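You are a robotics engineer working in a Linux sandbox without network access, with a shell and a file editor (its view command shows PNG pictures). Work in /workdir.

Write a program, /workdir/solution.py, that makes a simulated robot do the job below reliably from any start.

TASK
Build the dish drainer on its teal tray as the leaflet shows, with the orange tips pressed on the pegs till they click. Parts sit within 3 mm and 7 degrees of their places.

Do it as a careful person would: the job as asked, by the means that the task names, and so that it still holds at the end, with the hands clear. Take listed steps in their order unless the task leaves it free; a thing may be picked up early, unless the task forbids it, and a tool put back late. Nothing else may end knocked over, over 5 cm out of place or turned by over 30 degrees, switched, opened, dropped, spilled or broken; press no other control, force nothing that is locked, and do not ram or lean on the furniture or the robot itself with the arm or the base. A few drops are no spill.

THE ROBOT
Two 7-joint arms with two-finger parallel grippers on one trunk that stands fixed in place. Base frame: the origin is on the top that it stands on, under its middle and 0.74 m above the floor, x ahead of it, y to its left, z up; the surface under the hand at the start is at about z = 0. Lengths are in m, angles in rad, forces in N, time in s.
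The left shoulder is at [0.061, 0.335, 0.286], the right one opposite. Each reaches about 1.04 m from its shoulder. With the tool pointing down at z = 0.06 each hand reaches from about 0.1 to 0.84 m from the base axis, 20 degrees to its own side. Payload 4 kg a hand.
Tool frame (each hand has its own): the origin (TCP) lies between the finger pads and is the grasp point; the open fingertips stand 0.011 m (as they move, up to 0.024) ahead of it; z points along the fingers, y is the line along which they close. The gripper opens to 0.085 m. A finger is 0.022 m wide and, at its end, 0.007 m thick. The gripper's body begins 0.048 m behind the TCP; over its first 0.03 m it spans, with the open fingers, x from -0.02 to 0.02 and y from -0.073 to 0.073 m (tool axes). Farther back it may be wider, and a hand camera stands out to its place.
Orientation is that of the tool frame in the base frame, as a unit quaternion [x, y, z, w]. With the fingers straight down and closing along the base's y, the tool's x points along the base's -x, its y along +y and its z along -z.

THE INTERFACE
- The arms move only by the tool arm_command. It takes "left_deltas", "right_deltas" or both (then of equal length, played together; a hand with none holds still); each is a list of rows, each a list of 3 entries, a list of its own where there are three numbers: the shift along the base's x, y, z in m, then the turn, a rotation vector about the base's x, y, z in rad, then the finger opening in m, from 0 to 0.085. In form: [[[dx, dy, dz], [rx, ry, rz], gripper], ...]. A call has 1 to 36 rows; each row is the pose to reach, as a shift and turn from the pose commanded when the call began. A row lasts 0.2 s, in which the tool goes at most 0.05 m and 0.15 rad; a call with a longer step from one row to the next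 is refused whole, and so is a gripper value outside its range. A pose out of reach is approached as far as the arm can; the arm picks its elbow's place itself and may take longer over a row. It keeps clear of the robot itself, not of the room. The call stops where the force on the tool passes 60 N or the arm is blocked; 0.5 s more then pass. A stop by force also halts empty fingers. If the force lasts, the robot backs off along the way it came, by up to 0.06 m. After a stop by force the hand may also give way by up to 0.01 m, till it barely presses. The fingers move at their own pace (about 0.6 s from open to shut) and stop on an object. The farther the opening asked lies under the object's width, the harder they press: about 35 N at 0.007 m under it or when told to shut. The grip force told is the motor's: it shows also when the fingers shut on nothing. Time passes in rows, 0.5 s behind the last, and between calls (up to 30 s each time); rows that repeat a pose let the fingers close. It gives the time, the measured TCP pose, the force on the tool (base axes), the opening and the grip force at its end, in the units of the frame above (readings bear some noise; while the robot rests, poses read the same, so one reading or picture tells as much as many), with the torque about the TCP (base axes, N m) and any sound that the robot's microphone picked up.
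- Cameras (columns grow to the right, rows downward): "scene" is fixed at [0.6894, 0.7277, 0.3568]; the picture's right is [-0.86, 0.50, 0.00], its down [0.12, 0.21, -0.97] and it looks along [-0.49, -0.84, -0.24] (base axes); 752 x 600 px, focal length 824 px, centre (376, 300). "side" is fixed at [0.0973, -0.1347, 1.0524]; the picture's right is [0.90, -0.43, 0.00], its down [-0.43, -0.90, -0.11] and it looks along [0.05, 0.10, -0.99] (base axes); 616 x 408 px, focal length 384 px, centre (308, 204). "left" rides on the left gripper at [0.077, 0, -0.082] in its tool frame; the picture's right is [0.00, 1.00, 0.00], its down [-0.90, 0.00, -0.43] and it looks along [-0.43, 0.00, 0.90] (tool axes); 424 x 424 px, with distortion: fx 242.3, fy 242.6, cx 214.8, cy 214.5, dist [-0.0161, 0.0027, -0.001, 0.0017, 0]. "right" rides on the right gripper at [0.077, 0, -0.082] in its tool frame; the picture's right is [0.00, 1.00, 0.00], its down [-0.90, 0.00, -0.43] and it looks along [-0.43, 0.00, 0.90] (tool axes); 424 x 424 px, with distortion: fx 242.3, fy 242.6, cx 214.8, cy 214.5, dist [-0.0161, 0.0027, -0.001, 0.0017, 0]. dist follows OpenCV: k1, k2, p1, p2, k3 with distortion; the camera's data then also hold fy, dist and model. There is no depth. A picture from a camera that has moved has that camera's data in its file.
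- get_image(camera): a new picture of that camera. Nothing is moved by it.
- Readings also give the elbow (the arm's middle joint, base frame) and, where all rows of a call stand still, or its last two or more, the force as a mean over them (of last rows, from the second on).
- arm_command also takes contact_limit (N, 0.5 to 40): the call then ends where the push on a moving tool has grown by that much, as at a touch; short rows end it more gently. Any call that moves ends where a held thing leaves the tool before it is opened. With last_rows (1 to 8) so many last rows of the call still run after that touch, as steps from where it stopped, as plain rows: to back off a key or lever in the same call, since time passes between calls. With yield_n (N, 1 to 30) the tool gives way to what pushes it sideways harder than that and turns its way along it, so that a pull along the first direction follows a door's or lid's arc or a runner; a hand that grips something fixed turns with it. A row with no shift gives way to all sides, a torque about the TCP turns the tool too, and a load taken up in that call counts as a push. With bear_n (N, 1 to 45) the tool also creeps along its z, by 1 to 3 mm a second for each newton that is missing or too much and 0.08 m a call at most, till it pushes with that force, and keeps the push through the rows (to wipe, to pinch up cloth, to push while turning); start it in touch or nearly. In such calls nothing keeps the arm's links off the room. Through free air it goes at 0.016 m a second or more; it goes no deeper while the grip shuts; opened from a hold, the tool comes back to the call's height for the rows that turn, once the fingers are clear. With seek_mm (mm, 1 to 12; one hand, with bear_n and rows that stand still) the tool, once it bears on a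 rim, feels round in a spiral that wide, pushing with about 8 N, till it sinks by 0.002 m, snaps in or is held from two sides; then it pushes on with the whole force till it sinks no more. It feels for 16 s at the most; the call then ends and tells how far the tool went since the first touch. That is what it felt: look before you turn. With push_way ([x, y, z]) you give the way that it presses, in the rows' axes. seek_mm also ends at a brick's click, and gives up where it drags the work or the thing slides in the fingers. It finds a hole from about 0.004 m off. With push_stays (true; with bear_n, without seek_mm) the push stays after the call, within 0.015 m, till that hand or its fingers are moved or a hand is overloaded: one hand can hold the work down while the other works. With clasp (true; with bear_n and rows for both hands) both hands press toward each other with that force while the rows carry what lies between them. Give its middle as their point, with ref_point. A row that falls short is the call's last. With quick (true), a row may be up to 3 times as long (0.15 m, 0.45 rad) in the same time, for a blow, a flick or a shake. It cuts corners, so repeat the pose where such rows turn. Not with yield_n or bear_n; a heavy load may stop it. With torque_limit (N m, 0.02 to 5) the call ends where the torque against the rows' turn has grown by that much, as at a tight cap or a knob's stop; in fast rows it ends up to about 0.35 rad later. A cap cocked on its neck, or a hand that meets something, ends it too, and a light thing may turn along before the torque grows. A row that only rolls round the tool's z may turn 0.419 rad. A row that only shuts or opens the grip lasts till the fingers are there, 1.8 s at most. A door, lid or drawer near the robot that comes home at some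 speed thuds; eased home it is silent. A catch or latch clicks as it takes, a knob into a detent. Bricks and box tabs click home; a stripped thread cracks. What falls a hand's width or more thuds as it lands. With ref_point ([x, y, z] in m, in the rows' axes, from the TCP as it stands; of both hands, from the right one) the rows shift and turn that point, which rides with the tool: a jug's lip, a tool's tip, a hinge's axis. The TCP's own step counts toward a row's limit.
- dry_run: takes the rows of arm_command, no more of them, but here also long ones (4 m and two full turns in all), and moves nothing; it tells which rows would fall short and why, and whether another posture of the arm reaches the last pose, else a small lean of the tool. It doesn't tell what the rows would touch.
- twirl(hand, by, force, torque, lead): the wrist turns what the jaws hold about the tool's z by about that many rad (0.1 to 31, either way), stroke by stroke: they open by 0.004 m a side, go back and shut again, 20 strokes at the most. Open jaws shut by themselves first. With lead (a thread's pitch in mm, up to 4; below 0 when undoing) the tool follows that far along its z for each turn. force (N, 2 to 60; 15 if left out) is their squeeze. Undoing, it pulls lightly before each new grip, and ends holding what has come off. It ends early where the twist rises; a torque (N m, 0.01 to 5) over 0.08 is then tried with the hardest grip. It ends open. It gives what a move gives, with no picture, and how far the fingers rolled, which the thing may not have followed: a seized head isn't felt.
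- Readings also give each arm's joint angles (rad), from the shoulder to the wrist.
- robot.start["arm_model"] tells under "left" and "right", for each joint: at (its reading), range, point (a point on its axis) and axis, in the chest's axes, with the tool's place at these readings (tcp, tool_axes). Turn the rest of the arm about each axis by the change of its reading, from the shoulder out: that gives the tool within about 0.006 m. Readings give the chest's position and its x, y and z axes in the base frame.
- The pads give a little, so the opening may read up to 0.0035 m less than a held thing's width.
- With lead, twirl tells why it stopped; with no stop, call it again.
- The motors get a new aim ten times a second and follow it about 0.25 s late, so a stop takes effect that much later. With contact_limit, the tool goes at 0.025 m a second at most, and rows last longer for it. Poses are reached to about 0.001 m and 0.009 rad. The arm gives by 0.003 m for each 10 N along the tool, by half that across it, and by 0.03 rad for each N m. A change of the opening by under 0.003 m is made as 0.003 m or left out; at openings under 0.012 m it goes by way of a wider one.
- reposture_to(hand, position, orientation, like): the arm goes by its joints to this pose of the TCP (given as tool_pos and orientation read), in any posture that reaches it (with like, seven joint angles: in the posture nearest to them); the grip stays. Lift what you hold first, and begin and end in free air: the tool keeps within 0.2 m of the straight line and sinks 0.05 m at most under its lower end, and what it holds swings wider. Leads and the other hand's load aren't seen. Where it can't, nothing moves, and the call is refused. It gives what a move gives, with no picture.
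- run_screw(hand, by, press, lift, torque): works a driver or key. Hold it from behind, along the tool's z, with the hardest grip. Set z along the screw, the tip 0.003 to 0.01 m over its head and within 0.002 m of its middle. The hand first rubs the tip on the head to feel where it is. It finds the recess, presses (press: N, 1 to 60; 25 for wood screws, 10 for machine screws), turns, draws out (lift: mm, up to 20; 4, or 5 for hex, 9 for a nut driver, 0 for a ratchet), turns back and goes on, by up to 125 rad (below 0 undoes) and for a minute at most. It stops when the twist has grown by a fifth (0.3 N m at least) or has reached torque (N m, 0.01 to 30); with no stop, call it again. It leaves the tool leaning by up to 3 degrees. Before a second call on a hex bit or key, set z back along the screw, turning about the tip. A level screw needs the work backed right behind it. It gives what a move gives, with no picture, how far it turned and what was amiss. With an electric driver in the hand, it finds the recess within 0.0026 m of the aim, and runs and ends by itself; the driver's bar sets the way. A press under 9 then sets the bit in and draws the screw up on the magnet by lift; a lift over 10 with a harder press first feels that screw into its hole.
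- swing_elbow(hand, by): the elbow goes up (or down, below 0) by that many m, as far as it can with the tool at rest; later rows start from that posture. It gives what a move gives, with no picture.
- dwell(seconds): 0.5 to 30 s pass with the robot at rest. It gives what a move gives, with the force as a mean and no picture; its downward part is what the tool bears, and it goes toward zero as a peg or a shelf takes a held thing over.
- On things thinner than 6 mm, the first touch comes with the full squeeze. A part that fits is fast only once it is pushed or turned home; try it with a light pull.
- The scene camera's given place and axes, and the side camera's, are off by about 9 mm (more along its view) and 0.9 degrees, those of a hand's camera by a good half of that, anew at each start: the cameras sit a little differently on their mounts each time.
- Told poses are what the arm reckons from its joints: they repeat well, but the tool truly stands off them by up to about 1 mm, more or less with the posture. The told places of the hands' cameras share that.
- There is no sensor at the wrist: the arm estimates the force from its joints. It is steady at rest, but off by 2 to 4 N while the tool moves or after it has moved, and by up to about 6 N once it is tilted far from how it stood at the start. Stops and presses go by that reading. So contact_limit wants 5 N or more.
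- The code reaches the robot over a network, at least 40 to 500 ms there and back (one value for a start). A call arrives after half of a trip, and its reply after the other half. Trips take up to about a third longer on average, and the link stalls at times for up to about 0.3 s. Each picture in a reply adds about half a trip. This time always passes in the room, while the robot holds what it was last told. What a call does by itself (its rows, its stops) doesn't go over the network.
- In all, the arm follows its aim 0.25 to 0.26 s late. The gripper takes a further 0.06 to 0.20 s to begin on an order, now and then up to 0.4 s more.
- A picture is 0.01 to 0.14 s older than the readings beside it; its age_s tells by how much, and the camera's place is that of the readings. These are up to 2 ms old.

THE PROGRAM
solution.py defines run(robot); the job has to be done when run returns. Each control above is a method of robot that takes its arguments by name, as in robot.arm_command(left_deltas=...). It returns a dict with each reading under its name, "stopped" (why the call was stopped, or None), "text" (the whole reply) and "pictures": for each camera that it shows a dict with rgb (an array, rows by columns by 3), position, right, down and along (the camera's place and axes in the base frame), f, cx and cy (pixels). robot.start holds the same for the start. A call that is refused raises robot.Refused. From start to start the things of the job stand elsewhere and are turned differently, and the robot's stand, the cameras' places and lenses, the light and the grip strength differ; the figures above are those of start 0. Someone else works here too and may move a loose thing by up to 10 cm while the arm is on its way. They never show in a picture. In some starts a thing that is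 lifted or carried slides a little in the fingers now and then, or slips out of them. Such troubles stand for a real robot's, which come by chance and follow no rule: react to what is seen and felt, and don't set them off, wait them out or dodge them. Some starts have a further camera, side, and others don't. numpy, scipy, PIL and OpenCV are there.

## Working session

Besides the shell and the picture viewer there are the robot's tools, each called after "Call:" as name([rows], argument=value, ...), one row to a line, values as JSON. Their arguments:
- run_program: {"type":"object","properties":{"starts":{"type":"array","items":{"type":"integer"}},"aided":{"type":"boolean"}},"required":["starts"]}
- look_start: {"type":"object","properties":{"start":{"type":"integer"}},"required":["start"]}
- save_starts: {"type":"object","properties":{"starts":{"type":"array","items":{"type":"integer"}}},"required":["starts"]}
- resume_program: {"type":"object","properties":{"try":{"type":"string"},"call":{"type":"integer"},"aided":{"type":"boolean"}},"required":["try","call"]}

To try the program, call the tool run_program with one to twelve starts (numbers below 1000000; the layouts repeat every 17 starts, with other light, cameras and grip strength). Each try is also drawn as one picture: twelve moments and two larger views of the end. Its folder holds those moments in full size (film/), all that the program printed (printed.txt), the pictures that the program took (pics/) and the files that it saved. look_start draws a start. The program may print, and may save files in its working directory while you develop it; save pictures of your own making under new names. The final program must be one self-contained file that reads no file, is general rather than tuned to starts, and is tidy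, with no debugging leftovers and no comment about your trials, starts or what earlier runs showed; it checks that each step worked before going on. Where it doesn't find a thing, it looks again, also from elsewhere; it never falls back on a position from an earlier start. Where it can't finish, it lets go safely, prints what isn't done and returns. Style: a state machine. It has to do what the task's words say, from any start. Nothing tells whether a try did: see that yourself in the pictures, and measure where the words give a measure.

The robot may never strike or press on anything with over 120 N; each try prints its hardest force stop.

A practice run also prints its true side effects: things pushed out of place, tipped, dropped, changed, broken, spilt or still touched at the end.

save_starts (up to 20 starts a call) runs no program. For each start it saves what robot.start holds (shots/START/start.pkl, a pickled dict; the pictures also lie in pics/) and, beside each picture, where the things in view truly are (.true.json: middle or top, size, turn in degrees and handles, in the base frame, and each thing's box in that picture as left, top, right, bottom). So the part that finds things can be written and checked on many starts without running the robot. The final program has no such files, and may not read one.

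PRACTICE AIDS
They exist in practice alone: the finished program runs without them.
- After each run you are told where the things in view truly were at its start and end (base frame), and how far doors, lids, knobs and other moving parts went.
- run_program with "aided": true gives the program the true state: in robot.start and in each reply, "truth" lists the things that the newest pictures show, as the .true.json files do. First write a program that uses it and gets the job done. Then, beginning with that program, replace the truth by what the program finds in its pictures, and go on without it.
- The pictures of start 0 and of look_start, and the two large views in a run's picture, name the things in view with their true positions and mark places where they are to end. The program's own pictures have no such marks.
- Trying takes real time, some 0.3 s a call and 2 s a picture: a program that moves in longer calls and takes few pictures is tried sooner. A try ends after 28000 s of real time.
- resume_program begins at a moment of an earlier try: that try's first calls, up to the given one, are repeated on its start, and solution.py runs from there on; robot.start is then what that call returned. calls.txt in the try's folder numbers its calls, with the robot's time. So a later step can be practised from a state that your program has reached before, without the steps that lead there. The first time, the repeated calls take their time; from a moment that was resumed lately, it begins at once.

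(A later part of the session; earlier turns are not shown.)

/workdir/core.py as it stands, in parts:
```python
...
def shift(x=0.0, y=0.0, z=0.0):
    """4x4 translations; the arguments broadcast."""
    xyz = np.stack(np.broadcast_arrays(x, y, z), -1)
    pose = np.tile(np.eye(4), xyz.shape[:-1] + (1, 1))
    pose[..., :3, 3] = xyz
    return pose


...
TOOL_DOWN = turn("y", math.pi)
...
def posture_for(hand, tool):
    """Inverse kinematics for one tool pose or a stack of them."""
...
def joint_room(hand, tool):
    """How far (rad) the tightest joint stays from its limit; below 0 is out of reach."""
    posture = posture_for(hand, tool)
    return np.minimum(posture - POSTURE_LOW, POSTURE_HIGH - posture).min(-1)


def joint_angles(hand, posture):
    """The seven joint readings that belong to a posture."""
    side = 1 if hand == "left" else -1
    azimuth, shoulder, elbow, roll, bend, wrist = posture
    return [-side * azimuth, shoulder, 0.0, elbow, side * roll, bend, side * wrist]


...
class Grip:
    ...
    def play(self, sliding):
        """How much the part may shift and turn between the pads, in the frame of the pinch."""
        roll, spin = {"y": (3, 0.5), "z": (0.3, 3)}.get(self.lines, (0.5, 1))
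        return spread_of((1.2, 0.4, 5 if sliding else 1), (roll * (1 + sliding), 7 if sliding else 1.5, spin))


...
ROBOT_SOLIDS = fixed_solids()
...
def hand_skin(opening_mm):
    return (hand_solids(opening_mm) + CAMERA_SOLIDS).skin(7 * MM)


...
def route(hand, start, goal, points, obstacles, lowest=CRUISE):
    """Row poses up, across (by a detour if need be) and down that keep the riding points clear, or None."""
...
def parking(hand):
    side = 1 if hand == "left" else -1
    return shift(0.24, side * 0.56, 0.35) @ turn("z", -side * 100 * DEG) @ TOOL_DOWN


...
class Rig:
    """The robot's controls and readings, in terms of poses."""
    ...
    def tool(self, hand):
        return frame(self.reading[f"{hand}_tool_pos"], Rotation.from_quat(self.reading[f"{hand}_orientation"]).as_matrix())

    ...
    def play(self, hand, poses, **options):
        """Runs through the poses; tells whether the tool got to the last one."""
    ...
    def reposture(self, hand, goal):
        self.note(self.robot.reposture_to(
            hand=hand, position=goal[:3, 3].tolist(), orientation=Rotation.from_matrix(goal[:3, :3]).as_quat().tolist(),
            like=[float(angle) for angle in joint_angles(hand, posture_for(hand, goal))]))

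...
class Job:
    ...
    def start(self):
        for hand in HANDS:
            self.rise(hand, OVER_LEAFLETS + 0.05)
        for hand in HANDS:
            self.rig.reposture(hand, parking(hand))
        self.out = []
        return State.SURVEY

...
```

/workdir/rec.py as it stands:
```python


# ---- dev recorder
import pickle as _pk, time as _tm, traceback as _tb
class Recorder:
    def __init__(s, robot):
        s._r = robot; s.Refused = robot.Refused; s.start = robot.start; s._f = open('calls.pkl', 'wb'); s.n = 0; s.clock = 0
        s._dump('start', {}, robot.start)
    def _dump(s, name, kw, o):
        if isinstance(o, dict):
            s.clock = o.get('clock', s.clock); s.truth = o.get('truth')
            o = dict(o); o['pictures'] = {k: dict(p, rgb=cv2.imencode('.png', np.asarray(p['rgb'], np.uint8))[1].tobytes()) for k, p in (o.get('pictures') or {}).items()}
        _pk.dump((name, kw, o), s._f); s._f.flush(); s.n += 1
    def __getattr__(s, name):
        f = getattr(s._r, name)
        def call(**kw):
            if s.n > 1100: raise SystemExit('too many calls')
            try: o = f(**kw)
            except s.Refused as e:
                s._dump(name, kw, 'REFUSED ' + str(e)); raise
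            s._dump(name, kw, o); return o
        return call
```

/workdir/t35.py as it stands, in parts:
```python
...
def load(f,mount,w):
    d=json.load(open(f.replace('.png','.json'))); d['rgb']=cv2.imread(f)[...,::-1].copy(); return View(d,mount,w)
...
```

```bash
cd /workdir; cat src/e_plan.py
```

```text
# ---------------------------------------------------------------- things, and what the leaflet asks for

@dataclass(frozen=True)
class Grip:
    """A way to pinch a part (mm, degrees): the point, the yaws of the jaws and the width there."""
    point: tuple
    yaws: tuple
    width: float
    lines: str  # the part's axes that lie flat on the pads: one for a rod, two for a face
    bites: tuple  # how far the fingertips may reach past the point, best first
    cost: float = 0.0
    shallow: tuple = ()  # from the side, how little the fingers' corners may reach past it, to spare the table

    @property
    def firm(self):
        """Whether the pads lie on faces, so that the part can't roll between them."""
        return len(self.lines) > 1

    def pinch(self, grasp):
        """The frame on the part, at the point, with its y across the pads and its z as upright as that allows."""
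        across = unit(grasp[:3, 1] * [axis not in self.lines for axis in "xyz"])
        forward = unit(np.cross(across, [0, 0, 1]))
        return frame(np.multiply(self.point, MM), np.c_[forward, across, np.cross(forward, across)])

    def settled(self, grasp):
        """The nearest tool pose on the part in which the pads lie flat on it."""
        pinch = self.pinch(grasp)
        local = inverse(pinch) @ grasp
        local = frame([0, 0, 0], Rotation.align_vectors([[0, 1, 0]], [local[:3, 1]])[0].as_matrix()) @ local
        return pinch @ shift(y=-local[1, 3]) @ local

    def play(self, sliding):
        """How much the part may shift and turn between the pads, in the frame of the pinch."""
        roll, spin = {"y": (3, 0.5), "z": (0.3, 3)}.get(self.lines, (0.5, 1))
        return spread_of((1.2, 0.4, 5 if sliding else 1), (roll * (1 + sliding), 7 if sliding else 1.5, spin))


@dataclass(frozen=True)
class Kind:
    """How a shape is looked for and handled (mm, degrees)."""
    mark: tuple  # the middle of a patch that shows from above
    colour: int
    patch: float  # how wide that patch is
    doubt: float  # how far from the mark it may seem to lie
    sure: float  # from this quality on, a fit that was searched for counts
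    turns: int  # in so many equal turns about its z the shape looks the same
    depth: float = 0.0  # how deep it goes into its seat
    rests: tuple = ()  # how it may lie on the table: axis, degrees, and the cost of leaving it so
    grips: tuple = ()


ALL_ROUND = tuple(range(0, 360, 15))
KINDS = {
    TRAY: Kind((0, 0, 18), TEAL, 200, 72, 0.25, 1),
    HOOP_STAND: Kind((0, 0, 94), GREY, 20, 70, 0.36, 2),
    PEG_STAND: Kind((0, 66, 92), YELLOW, 25, 15, 0.33, 1),
    HOOP: Kind((0, 0, 84.5), GREY, 20, 18, 0.4, 2, 16, (("y", 88, 0), ("y", -88, 0), ("z", 0, 30)), (
        Grip((0, 0, 84.5), (90, 270), 13, "y", (12, 8, 4)),
        *(Grip((0, side * 40, z), ALL_ROUND, 8, "z", (6,), cost, (3, 1.8)) for side in (-1, 1) for z, cost in ((58, 4), (25, 6))))),
    CUP: Kind((0, 0, 70), GREY, 70, 24, 0.48, 2, 12,
              (("z", 0, 0), ("y", 90, 3), ("y", -90, 3), ("x", 90, 3), ("x", -90, 3), ("x", 180, math.inf)), (
        *(Grip((0, 0, z), (90, 270), 54, "yz", (12,), cost) for z, cost in ((62, 0), (45, 2), (22, 3))),
        *(Grip((0, 0, z), (0, 180), 68, "xz", (12,), cost) for z, cost in ((62, 0.3), (45, 2.3), (22, 3.3))))),
    DIVIDER: Kind((0, 0, 60), YELLOW, 40, 24, 0.38, 2, 74, (("x", 87, 0), ("x", -87, 0), ("z", 0, 30)), (
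        Grip((0, 0, 86), (0, 180), 12, "xz", (11, 7)), Grip((0, 0, 89), (90, 270), 28, "yz", (9, 6), 3, (3.5,)),
        Grip((0, 0, 89), (70, 110, 250, 290), 28, "yz", (6,), 6, (3.5,)),
        *(Grip((0, 0, z), (90, 270), 46.6, "z", (6,), 4, (3.5, 2)) for z in (20, 42)),
        *(Grip((x, 0, z), (0, 180), 3.4, "xz", (7,), 5) for x in (-14, 14) for z in (20, 42)))),
    PEG: Kind((0, 0, 52), WOOD, 20, 24, 0.43, 24, 20, (("y", 90, 0), ("z", 0, 8)), tuple(
        Grip((0, 0, z), ALL_ROUND, 12, "z", (12, 6), cost, (3.8,)) for z, cost in ((82, 0), (55, 3), (20, 4)))),
    TIP: Kind((0, 0, 9), ORANGE, 19, 6, 0.25, 24, 10.5,
              (("z", 0, 0), ("y", 90, 3), ("y", 135, math.inf), ("y", 180, math.inf)), (
        Grip((0, 0, 8), ALL_ROUND, 19, "z", (5.5, 4, 2.5, 1, -0.5, -2), 0, (5,)),)),
}


@dataclass(eq=False)
class Body:
    """A thing on the table. On a host it has a seat there, and moves along with it."""
    shape: Shape
    pose: np.ndarray
    host: "Body" = None
    seat: np.ndarray = None
    not_at: tuple = ()  # points at which it seemed to be, but the jaws shut on nothing
    hints: tuple = ()  # while it is lost, poses at which something resembled it

    @property
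    def middle(self):
        return moved(self.pose, self.shape.middle[None])[0]


@dataclass(eq=False)
class Slot:
    """Where a part belongs: its seat on the part in another slot."""
    name: str
    shape: Shape
    base: "Slot" = None
    seat: np.ndarray = None
    part: Body = None
    setbacks: int = 0

    @property
    def depth(self):
        return KINDS[self.shape].depth * MM


def leaflet_slots():
    """The leaflet's steps in their order, the tray first."""
    tray = Slot("tray", TRAY)
    hoops = [Slot(f"hoop {i + 1}", HOOP, tray, shift(x * MM, 0, 14 * MM)) for i, x in enumerate(HOOP_SOCKETS)]
    cup = Slot("cutlery cup", CUP, tray, shift(RECESS[0] * MM, RECESS[1] * MM, 14 * MM))
    divider = Slot("divider", DIVIDER, cup, shift(z=4 * MM))
    pegs = [Slot(f"peg {i + 1}", PEG, tray, shift(x * MM, y * MM, 14 * MM)) for i, (x, y) in enumerate(PEG_SOCKETS)]
    tips = [Slot(f"tip {i + 1}", TIP, peg, shift(z=94.5 * MM)) for i, peg in enumerate(pegs)]
    return [tray, *hoops, cup, divider, *pegs, *tips]


def fixed_solids():
    """The robot's own camera post and the feet of its arms."""
    robot = Shape("robot", DARK)
    robot.rod((0, 0, 0), (0, 0, 90), 48)
    robot.block((-80, -28, 70), (72, 28, 125))
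    robot.rod((0, 0, 100), (-150, 0, 800), 25)
    for side in (-1, 1):
        robot.rod((60, side * 330, 0), (60, side * 330, 350), 55)
    return robot.solids


ROBOT_SOLIDS = fixed_solids()


# ---------------------------------------------------------------- planning

CRUISE = 0.14  # what travels stays over this height, above every part
TAKING_PLAY, LEAVING_PLAY = 14 * MM, 9 * MM  # the jaws open this much wider than a part
MEETING_PLACE, STAND_OFF = (0.33, 0, 0.3), 0.07
LEANS = np.radians([0, 8, 16, 23, 30, 37, 45, 53, 60, 68, *range(75, 300, 15), *range(-60, 0, 10)])


@functools.lru_cache(maxsize=None)
def hand_skin(opening_mm):
    return (hand_solids(opening_mm) + CAMERA_SOLIDS).skin(7 * MM)


def clearance(points, poses, obstacles):
    """The least distance from the obstacles of points that ride through the poses."""
    least = 1.0
    for pose in poses:
        world = moved(pose, points)
        low = world[world[:, 2] < 0.13]
        near = obstacles.near(pose[:3, 3], 0.3)
        tall = near.poses[:, 2, 3] + near.halves.max(1) > 0.125
        least = min(least, Solids(near.poses[tall], near.halves[tall], near.rounds[tall]).distance(world).min(),
                    near.near(pose[:3, 3], 0.16).distance(low).min(initial=1.0))
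    return least


def lifted(pose, points, level=CRUISE):
    """The pose raised till the points that ride on it are all over a level."""
    return shift(z=max(0.0, level - moved(pose, points)[:, 2].min())) @ pose


def route(hand, start, goal, points, obstacles, lowest=CRUISE):
    """Row poses up, across (by a detour if need be) and down that keep the riding points clear, or None."""
    random = np.random.default_rng(0)
    for detour, level in zip(*grid([0, 0.25, 0.25, 0.5, 0.5, 0.5], np.arange(lowest, 0.45, 0.04))):
        up, over = lifted(start, points, level), lifted(goal, points, level)
        midway = (posture_for(hand, up) + posture_for(hand, over)) / 2 + random.normal(size=6) * detour
        via = [tool_for(hand, np.clip(midway, POSTURE_LOW + 0.1, POSTURE_HIGH - 0.1))] if detour else []
        across = [row for leg in itertools.pairwise([up, *via, over]) for row in sweep(hand, *leg)]
        enough = min(0.025, clearance(points, [up, over], obstacles)) - MM
        if clearance(points, across, obstacles) > enough and moved(np.array(across), points)[..., 2].min() > lowest - 0.008:
            return straight(start, up) + [up] + across + [over] + straight(over, goal)
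    return None


def reach_cost(hand, tools):
    """How awkward the tool poses are for an arm; infinite where it can't take them."""
    room, wrist = joint_room(hand, tools), tools[..., :2, 3] - WRIST_TO_TOOL * tools[..., :2, 2]
    beyond = np.maximum(tools[..., 1, 3] * (-1 if hand == "left" else 1) - 0.1, 0)
    crossed = (np.linalg.norm(wrist - SHOULDER[OTHER[hand]][:2], axis=-1) < 0.2) | ((beyond > 0) & (wrist[..., 0] < 0.08))
    return np.where((room < 0) | crossed, np.inf, 6 * np.maximum(0.14 - room, 0) + 10 * beyond)


def room_cost(tool, opening, width, obstacles):
    """How tight it is for the hand to come straight down to a pose and work its jaws there."""
    wide, shut = hand_skin(round(opening / MM)), hand_skin(round(width / MM))
    if moved(tool, shut)[:, 2].min() < 1.5 * MM:
        return np.inf
    gap_left = clearance(wide, shift(z=np.array([0, 0.015, 0.04, 0.09])) @ tool, obstacles)
    return np.inf if gap_left < 1.5 * MM else 2.5 * max(1 - gap_left / 0.012, 0) ** 2 + max(1 - gap_left / 0.03, 0) / 3


def blind_cost(shape, pose, grasp, obstacles):
    """How much of a part's foot is hidden from the hand's camera just before it goes into its seat."""
    over = shift(z=(KINDS[shape].depth + 3) * MM) @ pose
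    feet = moved(over, shape.skin[shape.skin[:, 2] < MM])
    return 3 * obstacles.near(feet[0], 0.2).hide((over @ grasp @ CAMERA_ON_TOOL)[:3, 3], feet).mean()


@dataclass
class Plan:
    """One part's way: the tool's pose on the part, and how the part is to end."""
    hand: str
    part: Body
    grip: Grip
    grasp: np.ndarray
    ending: np.ndarray  # its turn in the seat or, where it is only put aside or handed over, its pose then
    cost: float
    aside: bool = False
    onward: "Plan" = None  # how the other hand takes it over
    jams: int = 0

    @property
    def width(self):
        return self.grip.width * MM

    def resembles(self, other):
        distance, angle = gap(self.grasp, other.grasp)
        return self.hand == other.hand and self.part is other.part and distance < 0.02 and angle < 0.45


def fits_in_hand(shape, grasp, grip):
    """Whether a part stays clear of the palm, and of the fingers till they are nearly shut."""
    return hand_solids(round(grip.width) + 5).distance(moved(inverse(grasp), shape.skin)).min() > 0.5 * MM


@functools.lru_cache(maxsize=None)
def grasps_of(shape):
    """Every tool pose on a shape, with its grip and its cost."""
    rows = []
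    for grip in KINDS[shape].grips:
        yaw, lean, bite = grid(np.radians(grip.yaws), LEANS, np.array(grip.bites) * MM)
        poses = (shift(*np.multiply(grip.point, MM)) @ turn("z", yaw) @ turn("y", -lean) @ TOOL_DOWN
                 @ shift(z=bite - fingertip(grip.width * MM)))
        line = np.eye(3)["xyz".index(grip.lines[-1])]
        across = poses[:, :3, 2] - np.outer(poses[:, :3, 2] @ line, line)
        reach = bite * np.linalg.norm(across, axis=1) + FINGER_HALF * np.abs(poses[:, :3, 2] @ line)
        costs = grip.cost + (bite.max() - bite) * 80
        rows += itertools.compress(zip(poses, itertools.repeat(grip), costs), reach > 5 * MM)
        sideways = (np.linalg.norm(across, axis=1) > 0.3) & (bite == bite.min())
        for shallow in grip.shallow:
            drawn_back = shift(*(unit(across) * (shallow * MM - reach)[:, None]).T) @ poses
            rows += itertools.compress(zip(drawn_back, itertools.repeat(grip), costs + 2.5 / shallow), sideways)
    return [np.array(column) for column in zip(*(row for row in rows if fits_in_hand(shape, *row[:2])))]


def working_cost(hand, tools):
    """How awkward it is to come down to these tool poses; the camera sees best when it leans down."""
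    pitch, roll = np.arctan2(-tools[..., 2, 0], -tools[..., 2, 2]), np.abs(tools[..., 2, 1])
    cost = reach_cost(hand, tools) + reach_cost(hand, shift(z=0.12) @ tools) / 2 + np.maximum(0.8 * pitch, -3 * pitch)
    return np.where((np.abs(pitch) > 72 * DEG) | (roll > 0.6), np.inf, cost + 3 * roll)


def plans_for(part, seat, obstacles, hand_costs, held=None):
    """Ways to bring a part to a seat, or with no seat to a free place of the table, best first.

    With `held` (grasps, grips, costs) the part is in the hand already, in one of these ways.
    """
    grasps, grips, costs = map(np.array, held or grasps_of(part.shape))
    if seat is None:
        endings, ending_costs = free_places(part, obstacles)
    else:
        endings, ending_costs = turn("z", np.linspace(0, 2 * math.pi, KINDS[part.shape].turns, endpoint=False)), 0
        costs = costs + 10 * np.maximum(np.arccos(np.clip(-grasps[:, 2, 2], -1, 1)) - 35 * DEG, 0)
    picks, targets, options, known = part.pose @ grasps, endings if seat is None else seat @ endings, [], {}
    for hand, hand_cost in hand_costs.items():
        taking = hand_cost + costs + (0 if held else working_cost(hand, picks))
        for g in np.flatnonzero(taking < taking.min() + 15):
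            puts = targets @ grasps[g]
            travel = np.abs(posture_for(hand, puts) - posture_for(hand, picks[g])).sum(-1)
            total = taking[g] + 0.06 * travel + working_cost(hand, puts) + ending_costs
            options += [(total[e], hand, g, e) for e in np.flatnonzero(np.isfinite(total))]

    def room(tool, grip, play):
        key = (np.round(tool, 4) + 0.0).tobytes()
        if key not in known:
            known[key] = room_cost(tool, grip.width * MM + play, grip.width * MM, obstacles)
        return known[key]

    waiting = []
    for cost, hand, g, e in sorted(options, key=lambda option: option[0]):
        while waiting and waiting[0].cost <= cost:
            yield waiting.pop(0)
        cost += 0 if held else room(picks[g], grips[g], TAKING_PLAY)
        cost += room(targets[e] @ grasps[g], grips[g], LEAVING_PLAY) if np.isfinite(cost) else 0
        if np.isfinite(cost):
            cost += 0 if seat is None else blind_cost(part.shape, targets[e], grasps[g], obstacles)
            waiting.append(Plan(hand, part, grips[g], grasps[g], endings[e], cost, seat is None))
            waiting.sort(key=lambda plan: plan.cost)
    yield from waiting


def rests(shape):
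    """The ways in which a shape rests on a level, with its middle over the origin, and what each costs."""
    for axis, degrees, cost in KINDS[shape].rests:
        pose = turn(axis, degrees * DEG) @ shift(*-shape.middle)
        yield shift(z=-moved(pose, shape.skin)[:, 2].min()) @ pose, cost


def free_places(part, obstacles):
    """Poses in which a part may be put on the clearest spots of the table, and their costs."""
    spots = np.c_[(*grid(np.arange(0.14, 0.5, 0.02), np.arange(-0.34, 0.35, 0.02), [0.0]),)]
    room = np.minimum(obstacles.distance(spots + [0, 0, 0.015]), 0.09) - 0.03 * np.linalg.norm(spots - part.pose[:3, 3], axis=1)
    poses, costs = [], []
    for _ in range(4):
        spot = spots[np.argmax(room)]
        room[np.linalg.norm(spots - spot, axis=1) < 0.14] = -1
        for (rest, cost), yaw in itertools.product(rests(part.shape), np.radians(ALL_ROUND[::2])):
            poses.append(shift(*spot) @ turn("z", yaw) @ rest)
            costs.append(cost if clearance(part.shape.skin, poses[-1:], obstacles) > 6 * MM else np.inf)
    return np.array(poses), np.array(costs)


def way_round(part, seat, obstacles, asides):
    """Of plans that put a part aside, the one from which it is best brought to its seat; or None."""
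    rated, fruitful = {}, 0
    for plan in asides:
        if plan.ending.tobytes() not in rated:
            onward = next(plans_for(Body(part.shape, plan.ending), seat, obstacles, dict.fromkeys(HANDS, 0)), None)
            rated[plan.ending.tobytes()] = dataclasses.replace(plan, cost=plan.cost + (onward.cost + 1 if onward else 40))
            fruitful += onward is not None
            if fruitful > 3 or len(rated) > 30:
                break
    return min(rated.values(), key=lambda plan: plan.cost, default=None)


def distinct(plans, count):
    """The first few plans that don't resemble each other."""
    kept = []
    for plan in plans:
        if not any(plan.resembles(other) for other in kept):
            kept.append(plan)
            if len(kept) == count:
                break
    return kept


def meeting_for(giver, taker):
    """The best pose of a part in which it passes from one plan's grasp to another's, and what it costs."""
    way_in = taker.grasp @ shift(z=-np.linspace(0, STAND_OFF, 8))
    holder = sum((hand_solids(round((giver.width + play) / MM)) for play in (0, LEAVING_PLAY)), CAMERA_SOLIDS).at(giver.grasp)
    points = np.concatenate([hand_skin(round((taker.width + play) / MM)) for play in (0, TAKING_PLAY)])
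    if any(holder.distance(moved(pose, points)).min() < 9 * MM for pose in way_in):
        return None, np.inf
    yaw, lean, roll = grid(np.radians(ALL_ROUND), np.radians(np.arange(-70, 71, 14)), np.radians([-25, 0, 25]))
    meetings = shift(*MEETING_PLACE) @ turn("z", yaw) @ turn("y", lean) @ turn("x", roll) @ TOOL_DOWN @ inverse(giver.grasp)
    costs = 0.0
    for hand, grasp in ((giver.hand, giver.grasp), (taker.hand, way_in[0]), (taker.hand, way_in[-1])):
        tools = meetings @ grasp
        outward = -tools[:, :3, 2] @ unit(SHOULDER[hand] - SHOULDER[OTHER[hand]])
        costs += np.where((outward < 0.3) | (tools[:, 2, 2] > -0.25), np.inf, reach_cost(hand, tools) + 1 - outward)
    return meetings[np.argmin(costs)], costs.min()


def pickings(part, obstacles, hand_costs):
    """Ways just to pick a part up, about the best first."""
    grasps, grips, costs = grasps_of(part.shape)
    options = [(cost, hand, g) for hand, hand_cost in hand_costs.items()
               for g, cost in enumerate(hand_cost + costs + working_cost(hand, part.pose @ grasps)) if np.isfinite(cost)]
    for cost, hand, g in sorted(options):
        cost += room_cost(part.pose @ grasps[g], grips[g].width * MM + TAKING_PLAY, grips[g].width * MM, obstacles)
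        if np.isfinite(cost):
            yield Plan(hand, part, grips[g], grasps[g], part.pose, cost)


def way_across(part, seat, obstacles, givers):
    """Of plans that pick a part up, the one after which the other hand best takes it to its seat; or None."""
    takers = {hand: distinct(plans_for(part, seat, obstacles, {hand: 1}, grasps_of(part.shape)), 16) for hand in HANDS}
    best = None
    for giver in distinct(givers, 50):
        for taker in takers[OTHER[giver.hand]]:
            if giver.cost + taker.cost + 1 < (best.cost if best else np.inf):
                meeting, cost = meeting_for(giver, taker)
                if giver.cost + taker.cost + cost < (best.cost if best else np.inf):
                    best = dataclasses.replace(giver, ending=meeting, cost=giver.cost + taker.cost + cost, onward=taker)
    return best


def looking_at(target, distance, yaw, slant):
    """Tool poses whose camera sees a point from a distance, `slant` off the vertical, above the fingers."""
    camera = (shift(*target) @ turn("z", yaw) @ turn("y", -slant) @ shift(z=distance) @ turn("y", -0.15)
              @ TOOL_DOWN @ turn("z", 90 * DEG))
    return camera @ inverse(CAMERA_ON_TOOL)


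def viewpoints(hand, start, points, obstacles, target, distance, slants, count, lowest=CRUISE, along=(0, 0, 0)):
    """Up to `count` clear tool poses that see a point from different sides, in a short order.

    Those are preferred that look along the line given by `along`.
    """
    yaw, slant = grid(np.radians(ALL_ROUND), np.radians(slants))
    tools = looking_at(target, distance, yaw, slant)
    travel = np.abs(posture_for(hand, tools) - posture_for(hand, start)).sum(-1)
    costs = reach_cost(hand, tools) + 0.1 * travel - 3 * np.abs((tools @ CAMERA_ON_TOOL)[:, :3, 2] @ along)
    costs += 4 * obstacles.hide(np.array(target, float), (tools @ CAMERA_ON_TOOL)[:, :3, 3])
    costs[moved(tools, points)[..., 2].min(-1) < lowest] = np.inf
    chosen = []
    while len(chosen) < count and np.isfinite(costs.min()):
        best = np.argmin(costs)
        costs[best] = np.inf
        clear = clearance(points, tools[best][None], obstacles) > 0.03 and obstacles.distance(forearm(hand, tools[best])).min() > 0.09
        if clear and route(hand, start, tools[best], points, obstacles, lowest - 0.01):
            chosen.append(tools[best])
            costs += 3 * np.exp(4 * (np.cos(yaw - yaw[best]) - 1)) + 0.2 * (slant == slant[best])
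    chosen.sort(key=lambda tool: posture_for(hand, tool)[-1])
    rolls = [abs(posture_for(hand, tool)[-1] - posture_for(hand, start)[-1]) for tool in chosen]
    return chosen if not chosen or rolls[0] <= rolls[-1] else chosen[::-1]


def parking(hand):
    side = 1 if hand == "left" else -1
    return shift(0.24, side * 0.56, 0.35) @ turn("z", -side * 100 * DEG) @ TOOL_DOWN
```

```bash
cd /workdir; cat src/g_hunt.py src/h_table.py; ls runs/034_start242/pics | grep png | tr '\n' ' '
```

```text
# ---------------------------------------------------------------- parts that have fallen

CELL = 3 * MM
HUNT_ROUNDS = ((2000, 30, 5, 10, 3.0), (500, 60, 3, 5, 2.0), (150, 120, 1.5, 2.5, 1.2))  # kept, tries, mm, degrees, blur


def height_map(solids, ceiling):
    """For each cell of the table, the top of the solids that stay under a ceiling."""
    heights = np.zeros([round((high - low) / CELL) for low, high in WORKSPACE], np.float32)
    outlines = [Solids(pose, half, [is_round]).skin(1.0) for pose, half, is_round in zip(solids.poses, solids.halves, solids.rounds)]
    for points in sorted(outlines, key=lambda points: points[:, 2].max()):
        if points[:, 2].max() < ceiling:
            cells = np.round((points[:, 1::-1] - (WORKSPACE[1][0], WORKSPACE[0][0])) / CELL).astype(np.int32)
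            cv2.fillConvexPoly(heights, cv2.convexHull(cells), points[:, 2].max())
    return heights


def strange_edges(view, shape, bodies, others):
    """The edges in a shape's colours that neither a known body nor the table's grain accounts for.

    They come as vectors of twice their angle.
    """
    dx, dy = (cv2.Sobel(view.soft, cv2.CV_32F, *order, scale=1 / 8) for order in ((1, 0), (0, 1)))
    xx, yy, xy = (dx * dx).sum(-1), (dy * dy).sum(-1), (dx * dy).sum(-1)
    wanted = cv2.dilate(view.colours[np.unique(shape.edges[:, 10]).astype(int)].max(0), np.ones((5, 5)))
    for body in bodies:
        t = trace(view, body.shape, body.pose, others.grown(-2 * MM))
        for pixel, way in zip(view.project(body.pose, t.points), t.normals[:, ::-1] * [2.5, -2.5]):
            cv2.line(wanted, *np.round([pixel - way, pixel + way]).astype(int).tolist(), 0, 4)
    columns, rows = grid(*(np.arange(4, size, 8) for size in view.size))
    floor = view.on_level(np.c_[columns, rows], 0.0)
    screens = view.hand + Solids(*(array[others.halves.max(1) > 0.14] for array in (others.poses, others.halves, others.rounds)))
    useless = screens.hide(view.camera()[:3, 3], floor + 0.06 * (view.camera()[:3, 3] - floor)) | (floor[:, 0] < WORKSPACE[0][0])
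    wanted *= 1 - cv2.resize(useless.reshape(view.size // 8).T.astype(np.float32), tuple(view.size))
    edges = np.dstack([xx - yy, 2 * xy]) / (xx + yy + 0.06 ** 2)[..., None]
    grain = np.dstack([cv2.medianBlur(np.uint8(128 + 127 * cv2.blur(part, (5, 5))), 101) for part in np.moveaxis(edges, -1, 0)])
    return (edges - (grain.astype(np.float32) - 128) / 127) * wanted[..., None]


def agreement(edges, poses, views, fields):
    """For each pose, how well the edge samples run along the fields' edges."""
    total = np.zeros(len(poses))
    for view, strange in zip(views, fields):
        for batch in np.array_split(np.arange(len(poses)), 1 + len(poses) // 5000):
            pixels = view.project(poses[batch], edges[:, :3])
            dx, dy = np.moveaxis(unit(view.project(poses[batch], edges[:, :3] + MM * edges[:, 3:6]) - pixels), -1, 0)
            scale = view.focal[0] / np.linalg.norm(poses[batch, :3, 3] - view.told[:3, 3], axis=1)
            values = pick(strange, pixels + np.dstack([dy, -dx]) * np.outer(scale, edges[:, 9])[..., None])
            total[batch] += (values[..., 0] * (dy * dy - dx * dx) - values[..., 1] * 2 * dx * dy).mean(1)
    return total / len(views)


def dropped(shape, spots, others, random):
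    """Random poses of a shape's middle over the spots, in which it touches what is under it."""
    faces = np.array([frame([0, 0, 0], pose[:3, :3]) for pose, _ in rests(shape)])
    poses = turn("z", random.uniform(0, 2 * math.pi, len(spots))) @ faces[random.integers(len(faces), size=len(spots))]
    tilts = random.normal(size=(len(spots), 3)) * random.choice([0, 0.2, 0.7], size=(len(spots), 1))
    poses[:, :3, :3] = Rotation.from_rotvec(tilts).as_matrix() @ poses[:, :3, :3]
    poses[:, :2, 3] = spots
    skin = random.permutation(shape.skin)[:48] - shape.middle
    for batch, ceiling in zip(np.array_split(poses, 16), itertools.cycle([0.04, 0.04, 0.04, 0.135])):
        points = moved(batch, skin)
        under = pick(height_map(others, ceiling), (points[..., 1::-1] - (WORKSPACE[1][0], WORKSPACE[0][0])) / CELL)
        batch[:, 2, 3] = (under - points[..., 2]).max(1)
    return poses


def varied(poses, merits, count, quota):
    """The best poses in their order, but no more than a quota from any one place."""
    poses = poses[np.argsort(-merits)[:40 * count]]
    cells = np.unique(np.round(poses[:, :2, 3] / 0.03), axis=0, return_inverse=True)[1]
    return poses[np.sort(np.concatenate([np.flatnonzero(cells == cell)[:quota] for cell in range(cells.max() + 1)]))[:count]]


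def mouth_evidence(pose, views, others):
    """Above 0 where a cup's mouth shows as a hollow or its bottom as a plain face, below 0 for the reverse."""
    x, y = grid(np.linspace(-1, 1, 22), np.linspace(-1, 1, 29))
    shading, total = np.c_[x ** 0, x, y, x * x, y * y, x * y], 0.0
    for view, end in itertools.product(views, (1, -1)):
        points = moved(pose, CUP.middle + np.c_[21 * x, 28 * y, 39.5 * end * x ** 0] * MM)
        pixels = view.project(np.eye(4), points)
        shows = view.inside(pixels) & ~(CUP.solids.at(pose) + view.hand + others).hide(view.camera()[:3, 3], points)
        if shows.mean() > 0.4 and np.linalg.eigvalsh(np.cov(pixels[shows].T))[0] > 3 ** 2:
            light = np.log(pick(view.sharp, pixels)[shows].mean(-1) + 0.05)
            rough = light - shading[shows] @ np.linalg.lstsq(shading[shows], light, rcond=None)[0]
            total += end * math.log(max(rough.std(), 0.002) / 0.04)
    return total


def hunt(shape, place, views, bodies, others):
    """Likely poses, best first, of a part that lies anyhow, most probably near a place."""
    if not views:
        return []
    random = np.random.default_rng(len(views))
    fields = [cv2.copyMakeBorder(strange_edges(view, shape, bodies, others)[1:-1, 1:-1], 1, 1, 1, 1, cv2.BORDER_CONSTANT)
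              for view in views]

    def blurred(width):
        return [cv2.GaussianBlur(strange, (0, 0), width) for strange in fields]

    xs, ys = (np.arange(low, high, CELL) for low, high in WORKSPACE)
    cells = np.c_[(*grid(xs, ys, [0.015]),)]
    busy = sum(pick(np.linalg.norm(strange, axis=-1), view.project(np.eye(4), cells).reshape(len(xs), len(ys), 2))
               for view, strange in zip(views, blurred(2)))
    busy = cv2.GaussianBlur(busy, (0, 0), 0.3 * np.ptp(shape.skin, axis=0).max() / CELL).ravel().astype(float) ** 2
    busy = (busy + 1e-12) * (0.1 + np.exp(-(np.linalg.norm(cells[:, :2] - place[:2], axis=1) / 0.16) ** 2))
    poses = dropped(shape, random.choice(cells[:, :2], 240000, p=busy / busy.sum()), others, random)
    edges = random.permutation(shape.edges)
    edges[:, :3] -= shape.middle
    merits = agreement(edges[:32], poses, views, blurred(4))
    for kept, tries, stride, swing, width in HUNT_ROUNDS:
        poses = varied(poses, merits, kept, kept // 25)
        steps = random.normal(size=(len(poses), tries, 6)) * spread_of(stride, swing) * np.linspace(0, 1.3, tries)[:, None]
        brood = np.array([nudged(pose, step) for pose, step in zip(poses, steps)])
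        merits = agreement(edges[:64], brood.reshape(-1, 4, 4), views, blurred(width)).reshape(-1, tries)
        poses, merits = brood[np.arange(len(brood)), merits.argmax(1)], merits.max(1)
    chosen = []
    for pose in poses[np.argsort(-merits)]:
        near = [other for other in chosen if gap(pose, other)[0] < 0.04]
        if len(near) < 4 and all(gap(pose, other)[0] > 8 * MM or pose[:3, 2] @ other[:3, 2] < 0.97 for other in near):
            chosen.append(pose)
    return np.array(chosen[:14]) @ shift(*-shape.middle)


# ---------------------------------------------------------------- what is on the table

SEEN = {TRAY: 0.56, HOOP_STAND: 0.38, PEG_STAND: 0.38, LEAFLET: 0.3, HOOP: 0.44, CUP: 0.4, DIVIDER: 0.28, PEG: 0.35, TIP: 0.25}
ON_TABLE = spread_of((3, 3, 1), (0.25, 0.25, 2.5))
LOOSE = spread_of((3, 3, 0.6), (0.5, 0.5, 2.5))
IN_SOCKET = spread_of((0.7, 0.7, 1.2), (1.5, 2, 1.5))
IN_BORE = spread_of((0.5, 0.5, 0.8), (0.7, 0.7, 1.5))
IN_STAND = spread_of((1.4, 1.4, 0.5), (3, 4, 3))
LOOK_ALIKE = np.array([turn("x", flip) @ shift(z=z * MM) for flip in (0, math.pi) for z in (-9, 0, 9)])
TIP_WAYS = np.array([turn("z", yaw * DEG) @ turn(axis, degrees * DEG)
                     for axis, degrees, _ in KINDS[TIP].rests for yaw in (ALL_ROUND if degrees % 180 else [0])])


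def look_for(whole, shape, views, others, count):
    """Fits, best first, for `count` things of a shape that stand on the table where its colour shows."""
    kind = KINDS[shape]
    mark, span = np.multiply(kind.mark, MM), 2 * math.pi / kind.turns
    reach = np.linalg.norm(shape.skin[:, :2] - mark[:2], axis=1).max()
    poses = turn("z", np.linspace(0, span, math.ceil(span / min(0.018 / reach, 0.53)), endpoint=False)) @ shift(*-mark[:2])
    spots = (spot for spot in patches(views, others, kind.colour, mark[2], kind.patch * MM)
             if shape is not TIP or is_orange_dot(spot, views, others))
    guesses = [shift(*spot[:2]) @ poses for spot in itertools.islice(spots, 4 * count)]
    return search(whole, guesses, kind.doubt * MM, views, others, spread_of((6, 6, 2), (0.7, 0.7, 5)), 3 + 2 * count)


def at_rest(shape, pose):
    """The pose of a loose part, laid just on the table where it nearly is; a lying rod keeps its x upright."""
    if KINDS[shape].turns > 2 and abs(pose[2, 2]) < 0.9:
        pose = pose @ turn("z", math.atan2(-pose[2, 1], -pose[2, 0]))
    middle, points = moved(pose, shape.middle[None])[0], moved(pose, shape.skin)
    for rest, _ in rests(shape):
        yaw = pose[:3, :3] @ rest[:3, :3].T
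        laid = shift(*middle[:2]) @ turn("z", math.atan2(yaw[1, 0] - yaw[0, 1], yaw[0, 0] + yaw[1, 1])) @ rest
        if np.linalg.norm(moved(laid, shape.skin) - points, axis=1).max() < 4 * MM:
            return laid
    return pose


def misfit(pose, seat):
    """How far a part's foot is beside and above its seat, and how much it leans there."""
    offset = inverse(seat) @ pose
    return math.hypot(*offset[:2, 3]), offset[2, 3], math.acos(min(offset[2, 2], 1))


class Table:
    """The things that have been found, and how they ride on each other."""

    def __init__(self):
        self.bodies, self.lost = [], []

    def add(self, shape, pose, host=None, seat=None):
        body = Body(shape, pose, host, seat)
        self.bodies.append(body)
        for part, place in STOCK.get(shape, ()):
            self.add(part, pose @ place, body, place)
        return body

    def having(self, shape):
        return [body for body in self.bodies if body.shape is shape]

    def riders(self, body):
        """Everything that moves along with a body."""
        direct = [other for other in self.bodies if other.host is body]
        return direct + [rider for other in direct for rider in self.riders(other)]

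    def known(self, *without):
        return [body for body in self.bodies if body not in without and body not in self.lost]

    def solids(self, *without):
        return sum((body.shape.solids.at(body.pose) for body in self.known(*without)), ROBOT_SOLIDS)

    def apart(self, body):
        """A body's shape together with its riders, and the solids of everything else."""
        riders = self.riders(body)
        whole = body.shape.carrying([(r.shape, inverse(body.pose) @ r.pose) for r in riders], body.shape in STOCK)
        return whole, self.solids(body, *riders).grown(MM)

    def move(self, body, pose):
        for rider in self.riders(body):
            rider.pose = pose @ inverse(body.pose) @ rider.pose
        body.pose = pose

    def confirm(self, body, views):
        """Refits a body where it is believed to be; tells whether it shows there."""
        if body.host:
            spread = IN_STAND if body.host.shape in STOCK else IN_BORE if body.shape is PEG else IN_SOCKET
            expected, pivot = body.host.pose @ body.seat, None
        elif body.shape in (TRAY, LEAFLET, *STOCK):
            expected, spread, pivot = levelled(body.pose), ON_TABLE, None
        else:
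            expected, spread, pivot = at_rest(body.shape, body.pose), LOOSE, shift(*body.middle)
        whole, others = self.apart(body)
        found = fit(whole, expected, views, others, spread, pivot)
        shows = found.quality > SEEN[body.shape]
        if shows:
            self.move(body, found.pose)
        return shows

    def reverse(self, body, views):
        """Turns a loose cup, peg or tip if the views show it another way round; tells whether they do."""
        shape, middle, others = body.shape, shift(*body.shape.middle), self.solids(body).grown(MM)
        turned = body.pose @ middle @ turn("x", math.pi) @ inverse(middle)
        if shape in (PEG, TIP):
            ways = [turned] if shape is PEG else [at_rest(TIP, way) for way in shift(*body.middle) @ TIP_WAYS @ inverse(middle)]
            as_it_is, *other_ways = (fit(shape, way, views, others, LOOSE, shift(*body.middle)).evidence for way in (body.pose, *ways))
            turned, wrong = ways[np.argmax(other_ways)], max(other_ways) > 1.2 * max(as_it_is, 0) + 4
        else:
            wrong = shape is CUP and mouth_evidence(body.pose, views, others) < 0
        if wrong:
            self.move(body, turned)
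        return wrong

    def register(self, view, body):
        """Shifts a view's camera so that the view agrees with where a body is known to be."""
        whole, others = self.apart(body)
        found = fit(whole, body.pose, [view], others, ON_TABLE)
        if found.quality > SEEN[body.shape]:
            view.told = body.pose @ inverse(found.pose) @ view.told

    def discover(self, shape, views, count):
        """Adds up to `count` things of a shape that stand on the table anywhere in the views."""
        whole, added = shape.carrying(STOCK.get(shape, ()), True), []
        for found in look_for(whole, shape, views, self.solids().grown(MM), count):
            new = all(gap(found.pose, body.pose)[0] > 15 * MM for body in added)
            if new and len(added) < count and found.quality > KINDS[shape].sure:
                added.append(self.add(shape, found.pose))
        return added

    def discover_leaflets(self, views):
        """Adds the leaflets that stand along the back of the table, and the wall behind them."""
        guesses = [shift(0.56, y) @ turn("z", np.radians(np.arange(-108, -70, 6))) for y in np.arange(-0.7, 0.5, 0.15)]
        for found in search(LEAFLET, guesses, 0.1, views, self.solids(), spread_of((8, 8, 3), (0.7, 0.7, 4)), 12):
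            if found.quality > SEEN[LEAFLET] and all(gap(found.pose, body.pose)[0] > 0.4 for body in self.having(LEAFLET)):
                self.add(LEAFLET, levelled(found.pose))
        if self.having(LEAFLET) and not self.having(WALL):
            self.add(WALL, shift(max(body.pose[0, 3] for body in self.having(LEAFLET)) + 0.13))

    def may_be(self, body, found, views):
        """Whether a fit is over the table, clear of other bodies, and not a doubtful one that the jaws disproved."""
        shape, points = body.shape, moved(found.pose, body.shape.skin)
        disproved = shape.solids.at(found.pose).distance(np.reshape(body.not_at, (-1, 3))).min(initial=1.0) < 0
        least = 0.58 if disproved else max(KINDS[shape].sure, SEEN[shape] - 0.05)
        if shape is TIP and not is_orange_dot(points.mean(0), views, self.solids(body)):
            least = max(least, 0.42)
        return (found.quality > least and found.evidence > 30 and points[:, 2].min() > -5 * MM
                and (self.solids(body, *self.riders(body)).distance(points) < -2 * MM).mean() < 0.35
                and all((shape.solids.at(other.pose).distance(points) < 2 * MM).mean() < 0.3
                        for other in self.known(body) if other.shape is shape))

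    def rediscover(self, body, views, seats=()):
        """Finds a body that was moved or has fallen, maybe into one of the seats; tells whether it did."""
        shape, (whole, others), middle = body.shape, self.apart(body), shift(*body.shape.middle)

        def fitted(poses):
            return [fit(whole, pose, best_views(views, shape, pose, others, 4), others, spread_of(2.5, 3), pose @ middle)
                    for pose in poses]

        def best(fits):
            return max((found for found in fits if self.may_be(body, found, views)), key=lambda found: found.evidence, default=None)

        if shape in (TRAY, *STOCK):
            found = best(look_for(whole, shape, views, others, 1))
        else:
            fits = fitted([*hunt(shape, body.middle, views, self.known(body), others), *seats])
            found, body.hints = best(fits), ()
            found = found and best([found, *fitted(found.pose @ middle @ LOOK_ALIKE @ inverse(middle))])
            for doubtful in sorted(fits, key=lambda doubtful: -doubtful.evidence):
                if doubtful.evidence > 15 and all(gap(doubtful.pose @ middle, hint @ middle)[0] > 0.06 for hint in body.hints):
                    body.hints += (doubtful.pose,)
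        if found:
            body.host = None
            self.move(body, at_rest(shape, found.pose))
            self.reverse(body, views)
        return bool(found)
000_left.png 000_right.png 000_scene.png 000_side.png 008_left.png 011_left.png 013_left.png 018_right.png 021_right.png 023_right.png 026_right.png 028_right.png 031_right.png 033_right.png 036_right.png 047_left.png 049_left.png 052_left.png 054_left.png 057_left.png 061_left.png 064_left.png 075_left.png 078_left.png 080_left.png 082_left.png 095_left.png 098_left.png 109_right.png 111_right.png 113_right.png 115_right.png 118_right.png 121_right.png 135_right.png 139_right.png 152_right.png 156_right.png 168_right.png 171_right.png 185_right.png 188_right.png 200_right.png 203_right.png 217_right.png 220_right.png 252_right.png 255_right.png 259_right.png 261_right.png 263_right.png 265_right.png 267_right.png 270_right.png 274_right.png 277_right.png 281_right.png 283_right.png 285_right.png 287_right.png 289_right.png 291_right.png 294_right.png 297_right.png 300_right.png 304_right.png 306_right.png 308_right.png 315_right.png 318_right.png 321_right.png 325_right.png 327_right.png 329_right.png 336_right.png 338_right.png 341_right.png 
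```

```bash
cd /workdir; cat mk.sh; cat build.sh; ls; wc -l dev*.py; python - <<'E'
import json
for n in ['080_left','082_left','095_left','098_left','109_right','118_right','121_right','135_right','139_right']:
    d=json.load(open(f'runs/034_start242/pics/{n}.json')); print(n,{k:v for k,v in d.items() if k in('position','along','down','right')})
E
cp core.py solution.py; cat >> solution.py <<'E'


def run(robot):
    rig = Rig(robot)
    print(robot.start["text"])
    hand = "right"
    np.set_printoptions(precision=3, suppress=True)
    print("posture", posture_for(hand, rig.tool(hand)), "room", joint_room(hand, rig.tool(hand)))
    print("want joints", np.array(joint_angles(hand, posture_for(hand, rig.tool(hand)))))
    rig.openings[hand] = 0.0
    points = hand_skin(13)
    for goal in (parking(hand), shift(0.3, -0.15, 0.25) @ TOOL_DOWN):
        rows = route(hand, rig.tool(hand), goal, points, ROBOT_SOLIDS)
        print("route", rows and len(rows))
        if rows:
            for r in rows[:20]:
                print(r[:3, 3], posture_for(hand, r))
            print(robot.dry_run(**rig.rows(hand, rows[:30]))["text"])
    rows = route(hand, rig.tool(hand), parking(hand), points, ROBOT_SOLIDS)
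    print(rig.play(hand, rows), rig.reading["text"])
    try:
        rig.reposture(hand, rig.tool(hand))
        print(rig.reading["text"])
    except robot.Refused as e:
        print("refused", e)
    rows = route(hand, rig.tool(hand), parking(hand), points, ROBOT_SOLIDS)
    print(rig.play(hand, rows), rig.reading["text"])
E
```

```text
cd /workdir; cat src/*.py > core.py; cat core.py rec.py log.py > solution.py; echo "_DROP_GROUPS = '$*'.split()" >> solution.py; python -m pyflakes core.py 2>/dev/null; python -c "import solution"
cd /workdir; cat src/*.py > core.py
b1.py
b2.py
build.sh
cal0.npy
cols.pkl
core.py
core_025.py
core_030.py
core_034.py
core_old.py
dev.py
ed.py
exp1.py
exp2.py
fv.py
fv2.py
fv3.py
geo.py
hand.pkl
kin.py
lc.sh
lg.sh
lib.py
lint.py
log.py
m_p2.py
m_parts.py
m_tray.py
meas.py
mk.sh
mkhand.py
mont.py
o30a.txt
o30b.txt
p_tray.pkl
pics
r27.sh
rec.py
replay.py
res.py
route.pkl
rp.py
runs
short.sh
shots
slides.py
slips.py
solution.py
src
src_013
src_025
src_030
src_034
start0
summ.py
t1.py
t10.py
t11.py
t12.py
t13.py
t14.py
t15.py
t16.py
t17.py
t18.py
t19.py
t2.py
t20.py
t21.py
t22.py
t23.py
t24.py
t25.py
t26.py
t27.py
t28.py
t29.py
t3.py
t30.py
t31.py
t32.py
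t33.py
t34.py
t35.py
t36.py
t37.py
t38.py
t39.py
t4.py
t5.py
t6.py
t7.py
t7b.py
t8.py
t9.py
th.py
th_cup.pkl
th_divider.pkl
th_hoop.pkl
th_peg.pkl
th_tip.pkl
tr.py
tv.py
v
38 dev.py
080_left {'position': [0.3155, -0.1559, 0.3145], 'right': [-0.4986, -0.8668, 0.0041], 'down': [-0.8197, 0.473, 0.3231], 'along': [-0.282, 0.1577, -0.9464]}
082_left {'position': [0.3472, -0.0554, 0.2977], 'right': [0.7114, -0.7028, -0.005], 'down': [-0.6047, -0.6155, 0.5056], 'along': [-0.3584, -0.3567, -0.8628]}
095_left {'position': [0.1964, -0.2088, 0.2254], 'right': [-0.4021, -0.8783, 0.2585], 'down': [-0.6456, 0.4722, 0.6001], 'along': [-0.6492, 0.0745, -0.757]}
098_left {'position': [0.1782, -0.2158, 0.0903], 'right': [-0.4054, -0.8754, 0.2633], 'down': [-0.6491, 0.4785, 0.5913], 'along': [-0.6436, 0.0688, -0.7622]}
109_right {'position': [0.1937, -0.146, 0.2702], 'right': [0.5004, -0.8657, 0.0028], 'down': [-0.6375, -0.3663, 0.6779], 'along': [-0.5857, -0.3411, -0.7352]}
118_right {'position': [-0.0759, -0.1277, 0.1566], 'right': [0.4118, 0.9113, -0.0025], 'down': [0.2709, -0.1198, 0.9552], 'along': [0.8701, -0.394, -0.2961]}
121_right {'position': [-0.0356, -0.1457, 0.03], 'right': [0.4155, 0.9096, -0.0089], 'down': [0.2968, -0.1265, 0.9465], 'along': [0.8598, -0.3959, -0.3225]}
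135_right {'position': [-0.0779, -0.1251, 0.1636], 'right': [0.4204, 0.9074, -0.002], 'down': [0.2741, -0.1248, 0.9536], 'along': [0.865, -0.4014, -0.3012]}
139_right {'position': [-0.0388, -0.1443, 0.0276], 'right': [0.4152, 0.9097, 0.004], 'down': [0.2686, -0.1268, 0.9548], 'along': [0.8692, -0.3954, -0.297]}
```

Call:
resume_program(try="034_start242", call=101)

```text
start 242: the program crashed; ended at 364 s after 1 calls; force stops 0; side effects: drainer hoop0 is still touched; picture: runs/035_start242/film.png
truly, at the start (base frame, m): drainer tray middle [0.285, -0.026, 0.017], turned 81.0 degrees; plate hoop middle [0.365, 0.373, 0.053], turned -127.0 degrees; plate hoop middle [0.341, 0.341, 0.053], turned -127.0 degrees; plate hoop middle [0.317, 0.309, 0.053], turned -127.0 degrees; plate hoop middle [0.293, 0.277, 0.053], turned -127.0 degrees; cup peg middle [0.231, -0.297, 0.061], turned -90.0 degrees; cup peg middle [0.275, -0.297, 0.061], turned -90.0 degrees; cup peg middle [0.319, -0.297, 0.061], turned -90.0 degrees; cutlery cup middle [0.137, 0.125, 0.039], turned 26.0 degrees; cup divider middle [0.365, -0.297, 0.055], turned -90.0 degrees; peg tip middle [0.145, 0.205, 0.009], turned 141.0 degrees; peg tip middle [0.155, -0.202, 0.009], turned -54.0 degrees; peg tip middle [0.4, -0.216, 0.009], turned 43.0 degrees; dish drainer leaflet middle [0.547, -0.024, 0.133], turned -85.0 degrees; tile shard middle [0.405, -0.424, 0.007], turned -38.0 degrees; peg block middle [0.299, -0.297, 0.014], turned -90.0 degrees
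truly, at the end (base frame, m): drainer tray middle [0.285, -0.026, 0.017], turned 81.0 degrees; plate hoop middle [0.05, -0.229, 0.144], turned 163.0 degrees; plate hoop middle [0.341, 0.341, 0.053], turned -127.0 degrees; plate hoop middle [0.317, 0.309, 0.053], turned -127.0 degrees; plate hoop middle [0.293, 0.277, 0.053], turned -127.0 degrees; cup peg middle [0.231, -0.297, 0.061], turned -90.0 degrees; cup peg middle [0.275, -0.297, 0.061], turned -90.0 degrees; cup peg middle [0.319, -0.297, 0.061], turned -90.0 degrees; cutlery cup middle [0.137, 0.125, 0.039], turned 26.0 degrees; cup divider middle [0.365, -0.297, 0.055], turned -90.0 degrees; peg tip middle [0.145, 0.205, 0.009], turned 141.0 degrees; peg tip middle [0.155, -0.202, 0.009], turned -54.0 degrees; peg tip middle [0.4, -0.216, 0.009], turned 43.0 degrees; peg block middle [0.299, -0.297, 0.014], turned -90.0 degrees; tile shard middle [0.22, -0.421, 0.007], turned -94.0 degrees; soap pump middle [0.325, 0.755, 0.079], turned -90.0 degrees
]
right_orientation: [0.198, 0.9, -0.085, 0.38]
right_force: [1.7, 0.8, -1.0]
right_wrist_torque: [-0.19, 0.28, -0.12]
right_width: 0.0079
right_finger_force: 30.5
right_joint angles: [2.229, 0.428, -0.047, 2.292, 0.342, 1.199, 0.171]
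right_elbow: [-0.0419, -0.1889, 0.6691]
right joints allow a turn about the tool's z of: [3.84, -3.84]
chest position: [-0.0, 0.0, 0.2857]
chest axes: [[1.0, 0.0, 0.0], [0.0, 1.0, 0.0], [0.0, 0.0, 1.0]]
posture [ 2.272  0.427  2.293 -0.33   1.192 -0.189] room 0.17652846333573713
want joints [2.272 0.427 0.    2.293 0.33  1.192 0.189]
route None
route 26
[ 0.066 -0.193  0.206] [ 2.272  0.319  2.248 -0.315  1.337 -0.24 ]
[ 0.066 -0.193  0.245] [ 2.272  0.226  2.191 -0.307  1.481 -0.287]
[ 0.066 -0.193  0.245] [ 2.272  0.226  2.191 -0.307  1.481 -0.287]
[ 0.055 -0.201  0.237] [ 2.245  0.174  2.208 -0.252  1.43  -0.384]
[ 0.042 -0.207  0.23 ] [ 2.218  0.121  2.225 -0.196  1.379 -0.483]
[ 0.027 -0.212  0.224] [ 2.191  0.068  2.242 -0.14   1.327 -0.583]
[ 0.011 -0.214  0.22 ] [ 2.163  0.014  2.26  -0.082  1.274 -0.684]
[-0.005 -0.213  0.218] [ 2.135 -0.041  2.278 -0.024  1.221 -0.786]
[-0.022 -0.211  0.218] [ 2.106 -0.096  2.296  0.034  1.168 -0.89 ]
[-0.039 -0.206  0.221] [ 2.078 -0.152  2.314  0.093  1.114 -0.994]
[-0.054 -0.199  0.226] [ 2.049 -0.208  2.333  0.153  1.059 -1.099]
[-0.069 -0.19   0.233] [ 2.02  -0.265  2.351  0.213  1.004 -1.205]
[-0.081 -0.18   0.243] [ 1.991 -0.322  2.37   0.273  0.949 -1.311]
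[-0.056 -0.15   0.245] [ 1.852 -0.283  2.332  0.245  0.963 -1.433]
[-0.026 -0.125  0.247] [ 1.717 -0.246  2.296  0.217  0.977 -1.552]
[ 0.008 -0.106  0.249] [ 1.585 -0.209  2.26   0.191  0.99  -1.668]
[ 0.044 -0.092  0.25 ] [ 1.457 -0.173  2.225  0.165  1.003 -1.781]
[ 0.082 -0.084  0.251] [ 1.332 -0.139  2.191  0.139  1.016 -1.891]
[ 0.121 -0.082  0.251] [ 1.21  -0.105  2.158  0.115  1.028 -1.999]
[ 0.16  -0.085  0.252] [ 1.091 -0.072  2.126  0.091  1.04  -2.103]
every row is in reach
Traceback (most recent call last):
  File "solution.py", line 2144, in run
    print(rig.play(hand, rows), rig.reading["text"])
          ~~~~~~~~^^^^^^^^^^^^
  File "solution.py", line 1232, in play
    for first in range(0, len(poses), 20):
                          ~~~^^^^^^^
TypeError: object of type 'NoneType' has no len()
```

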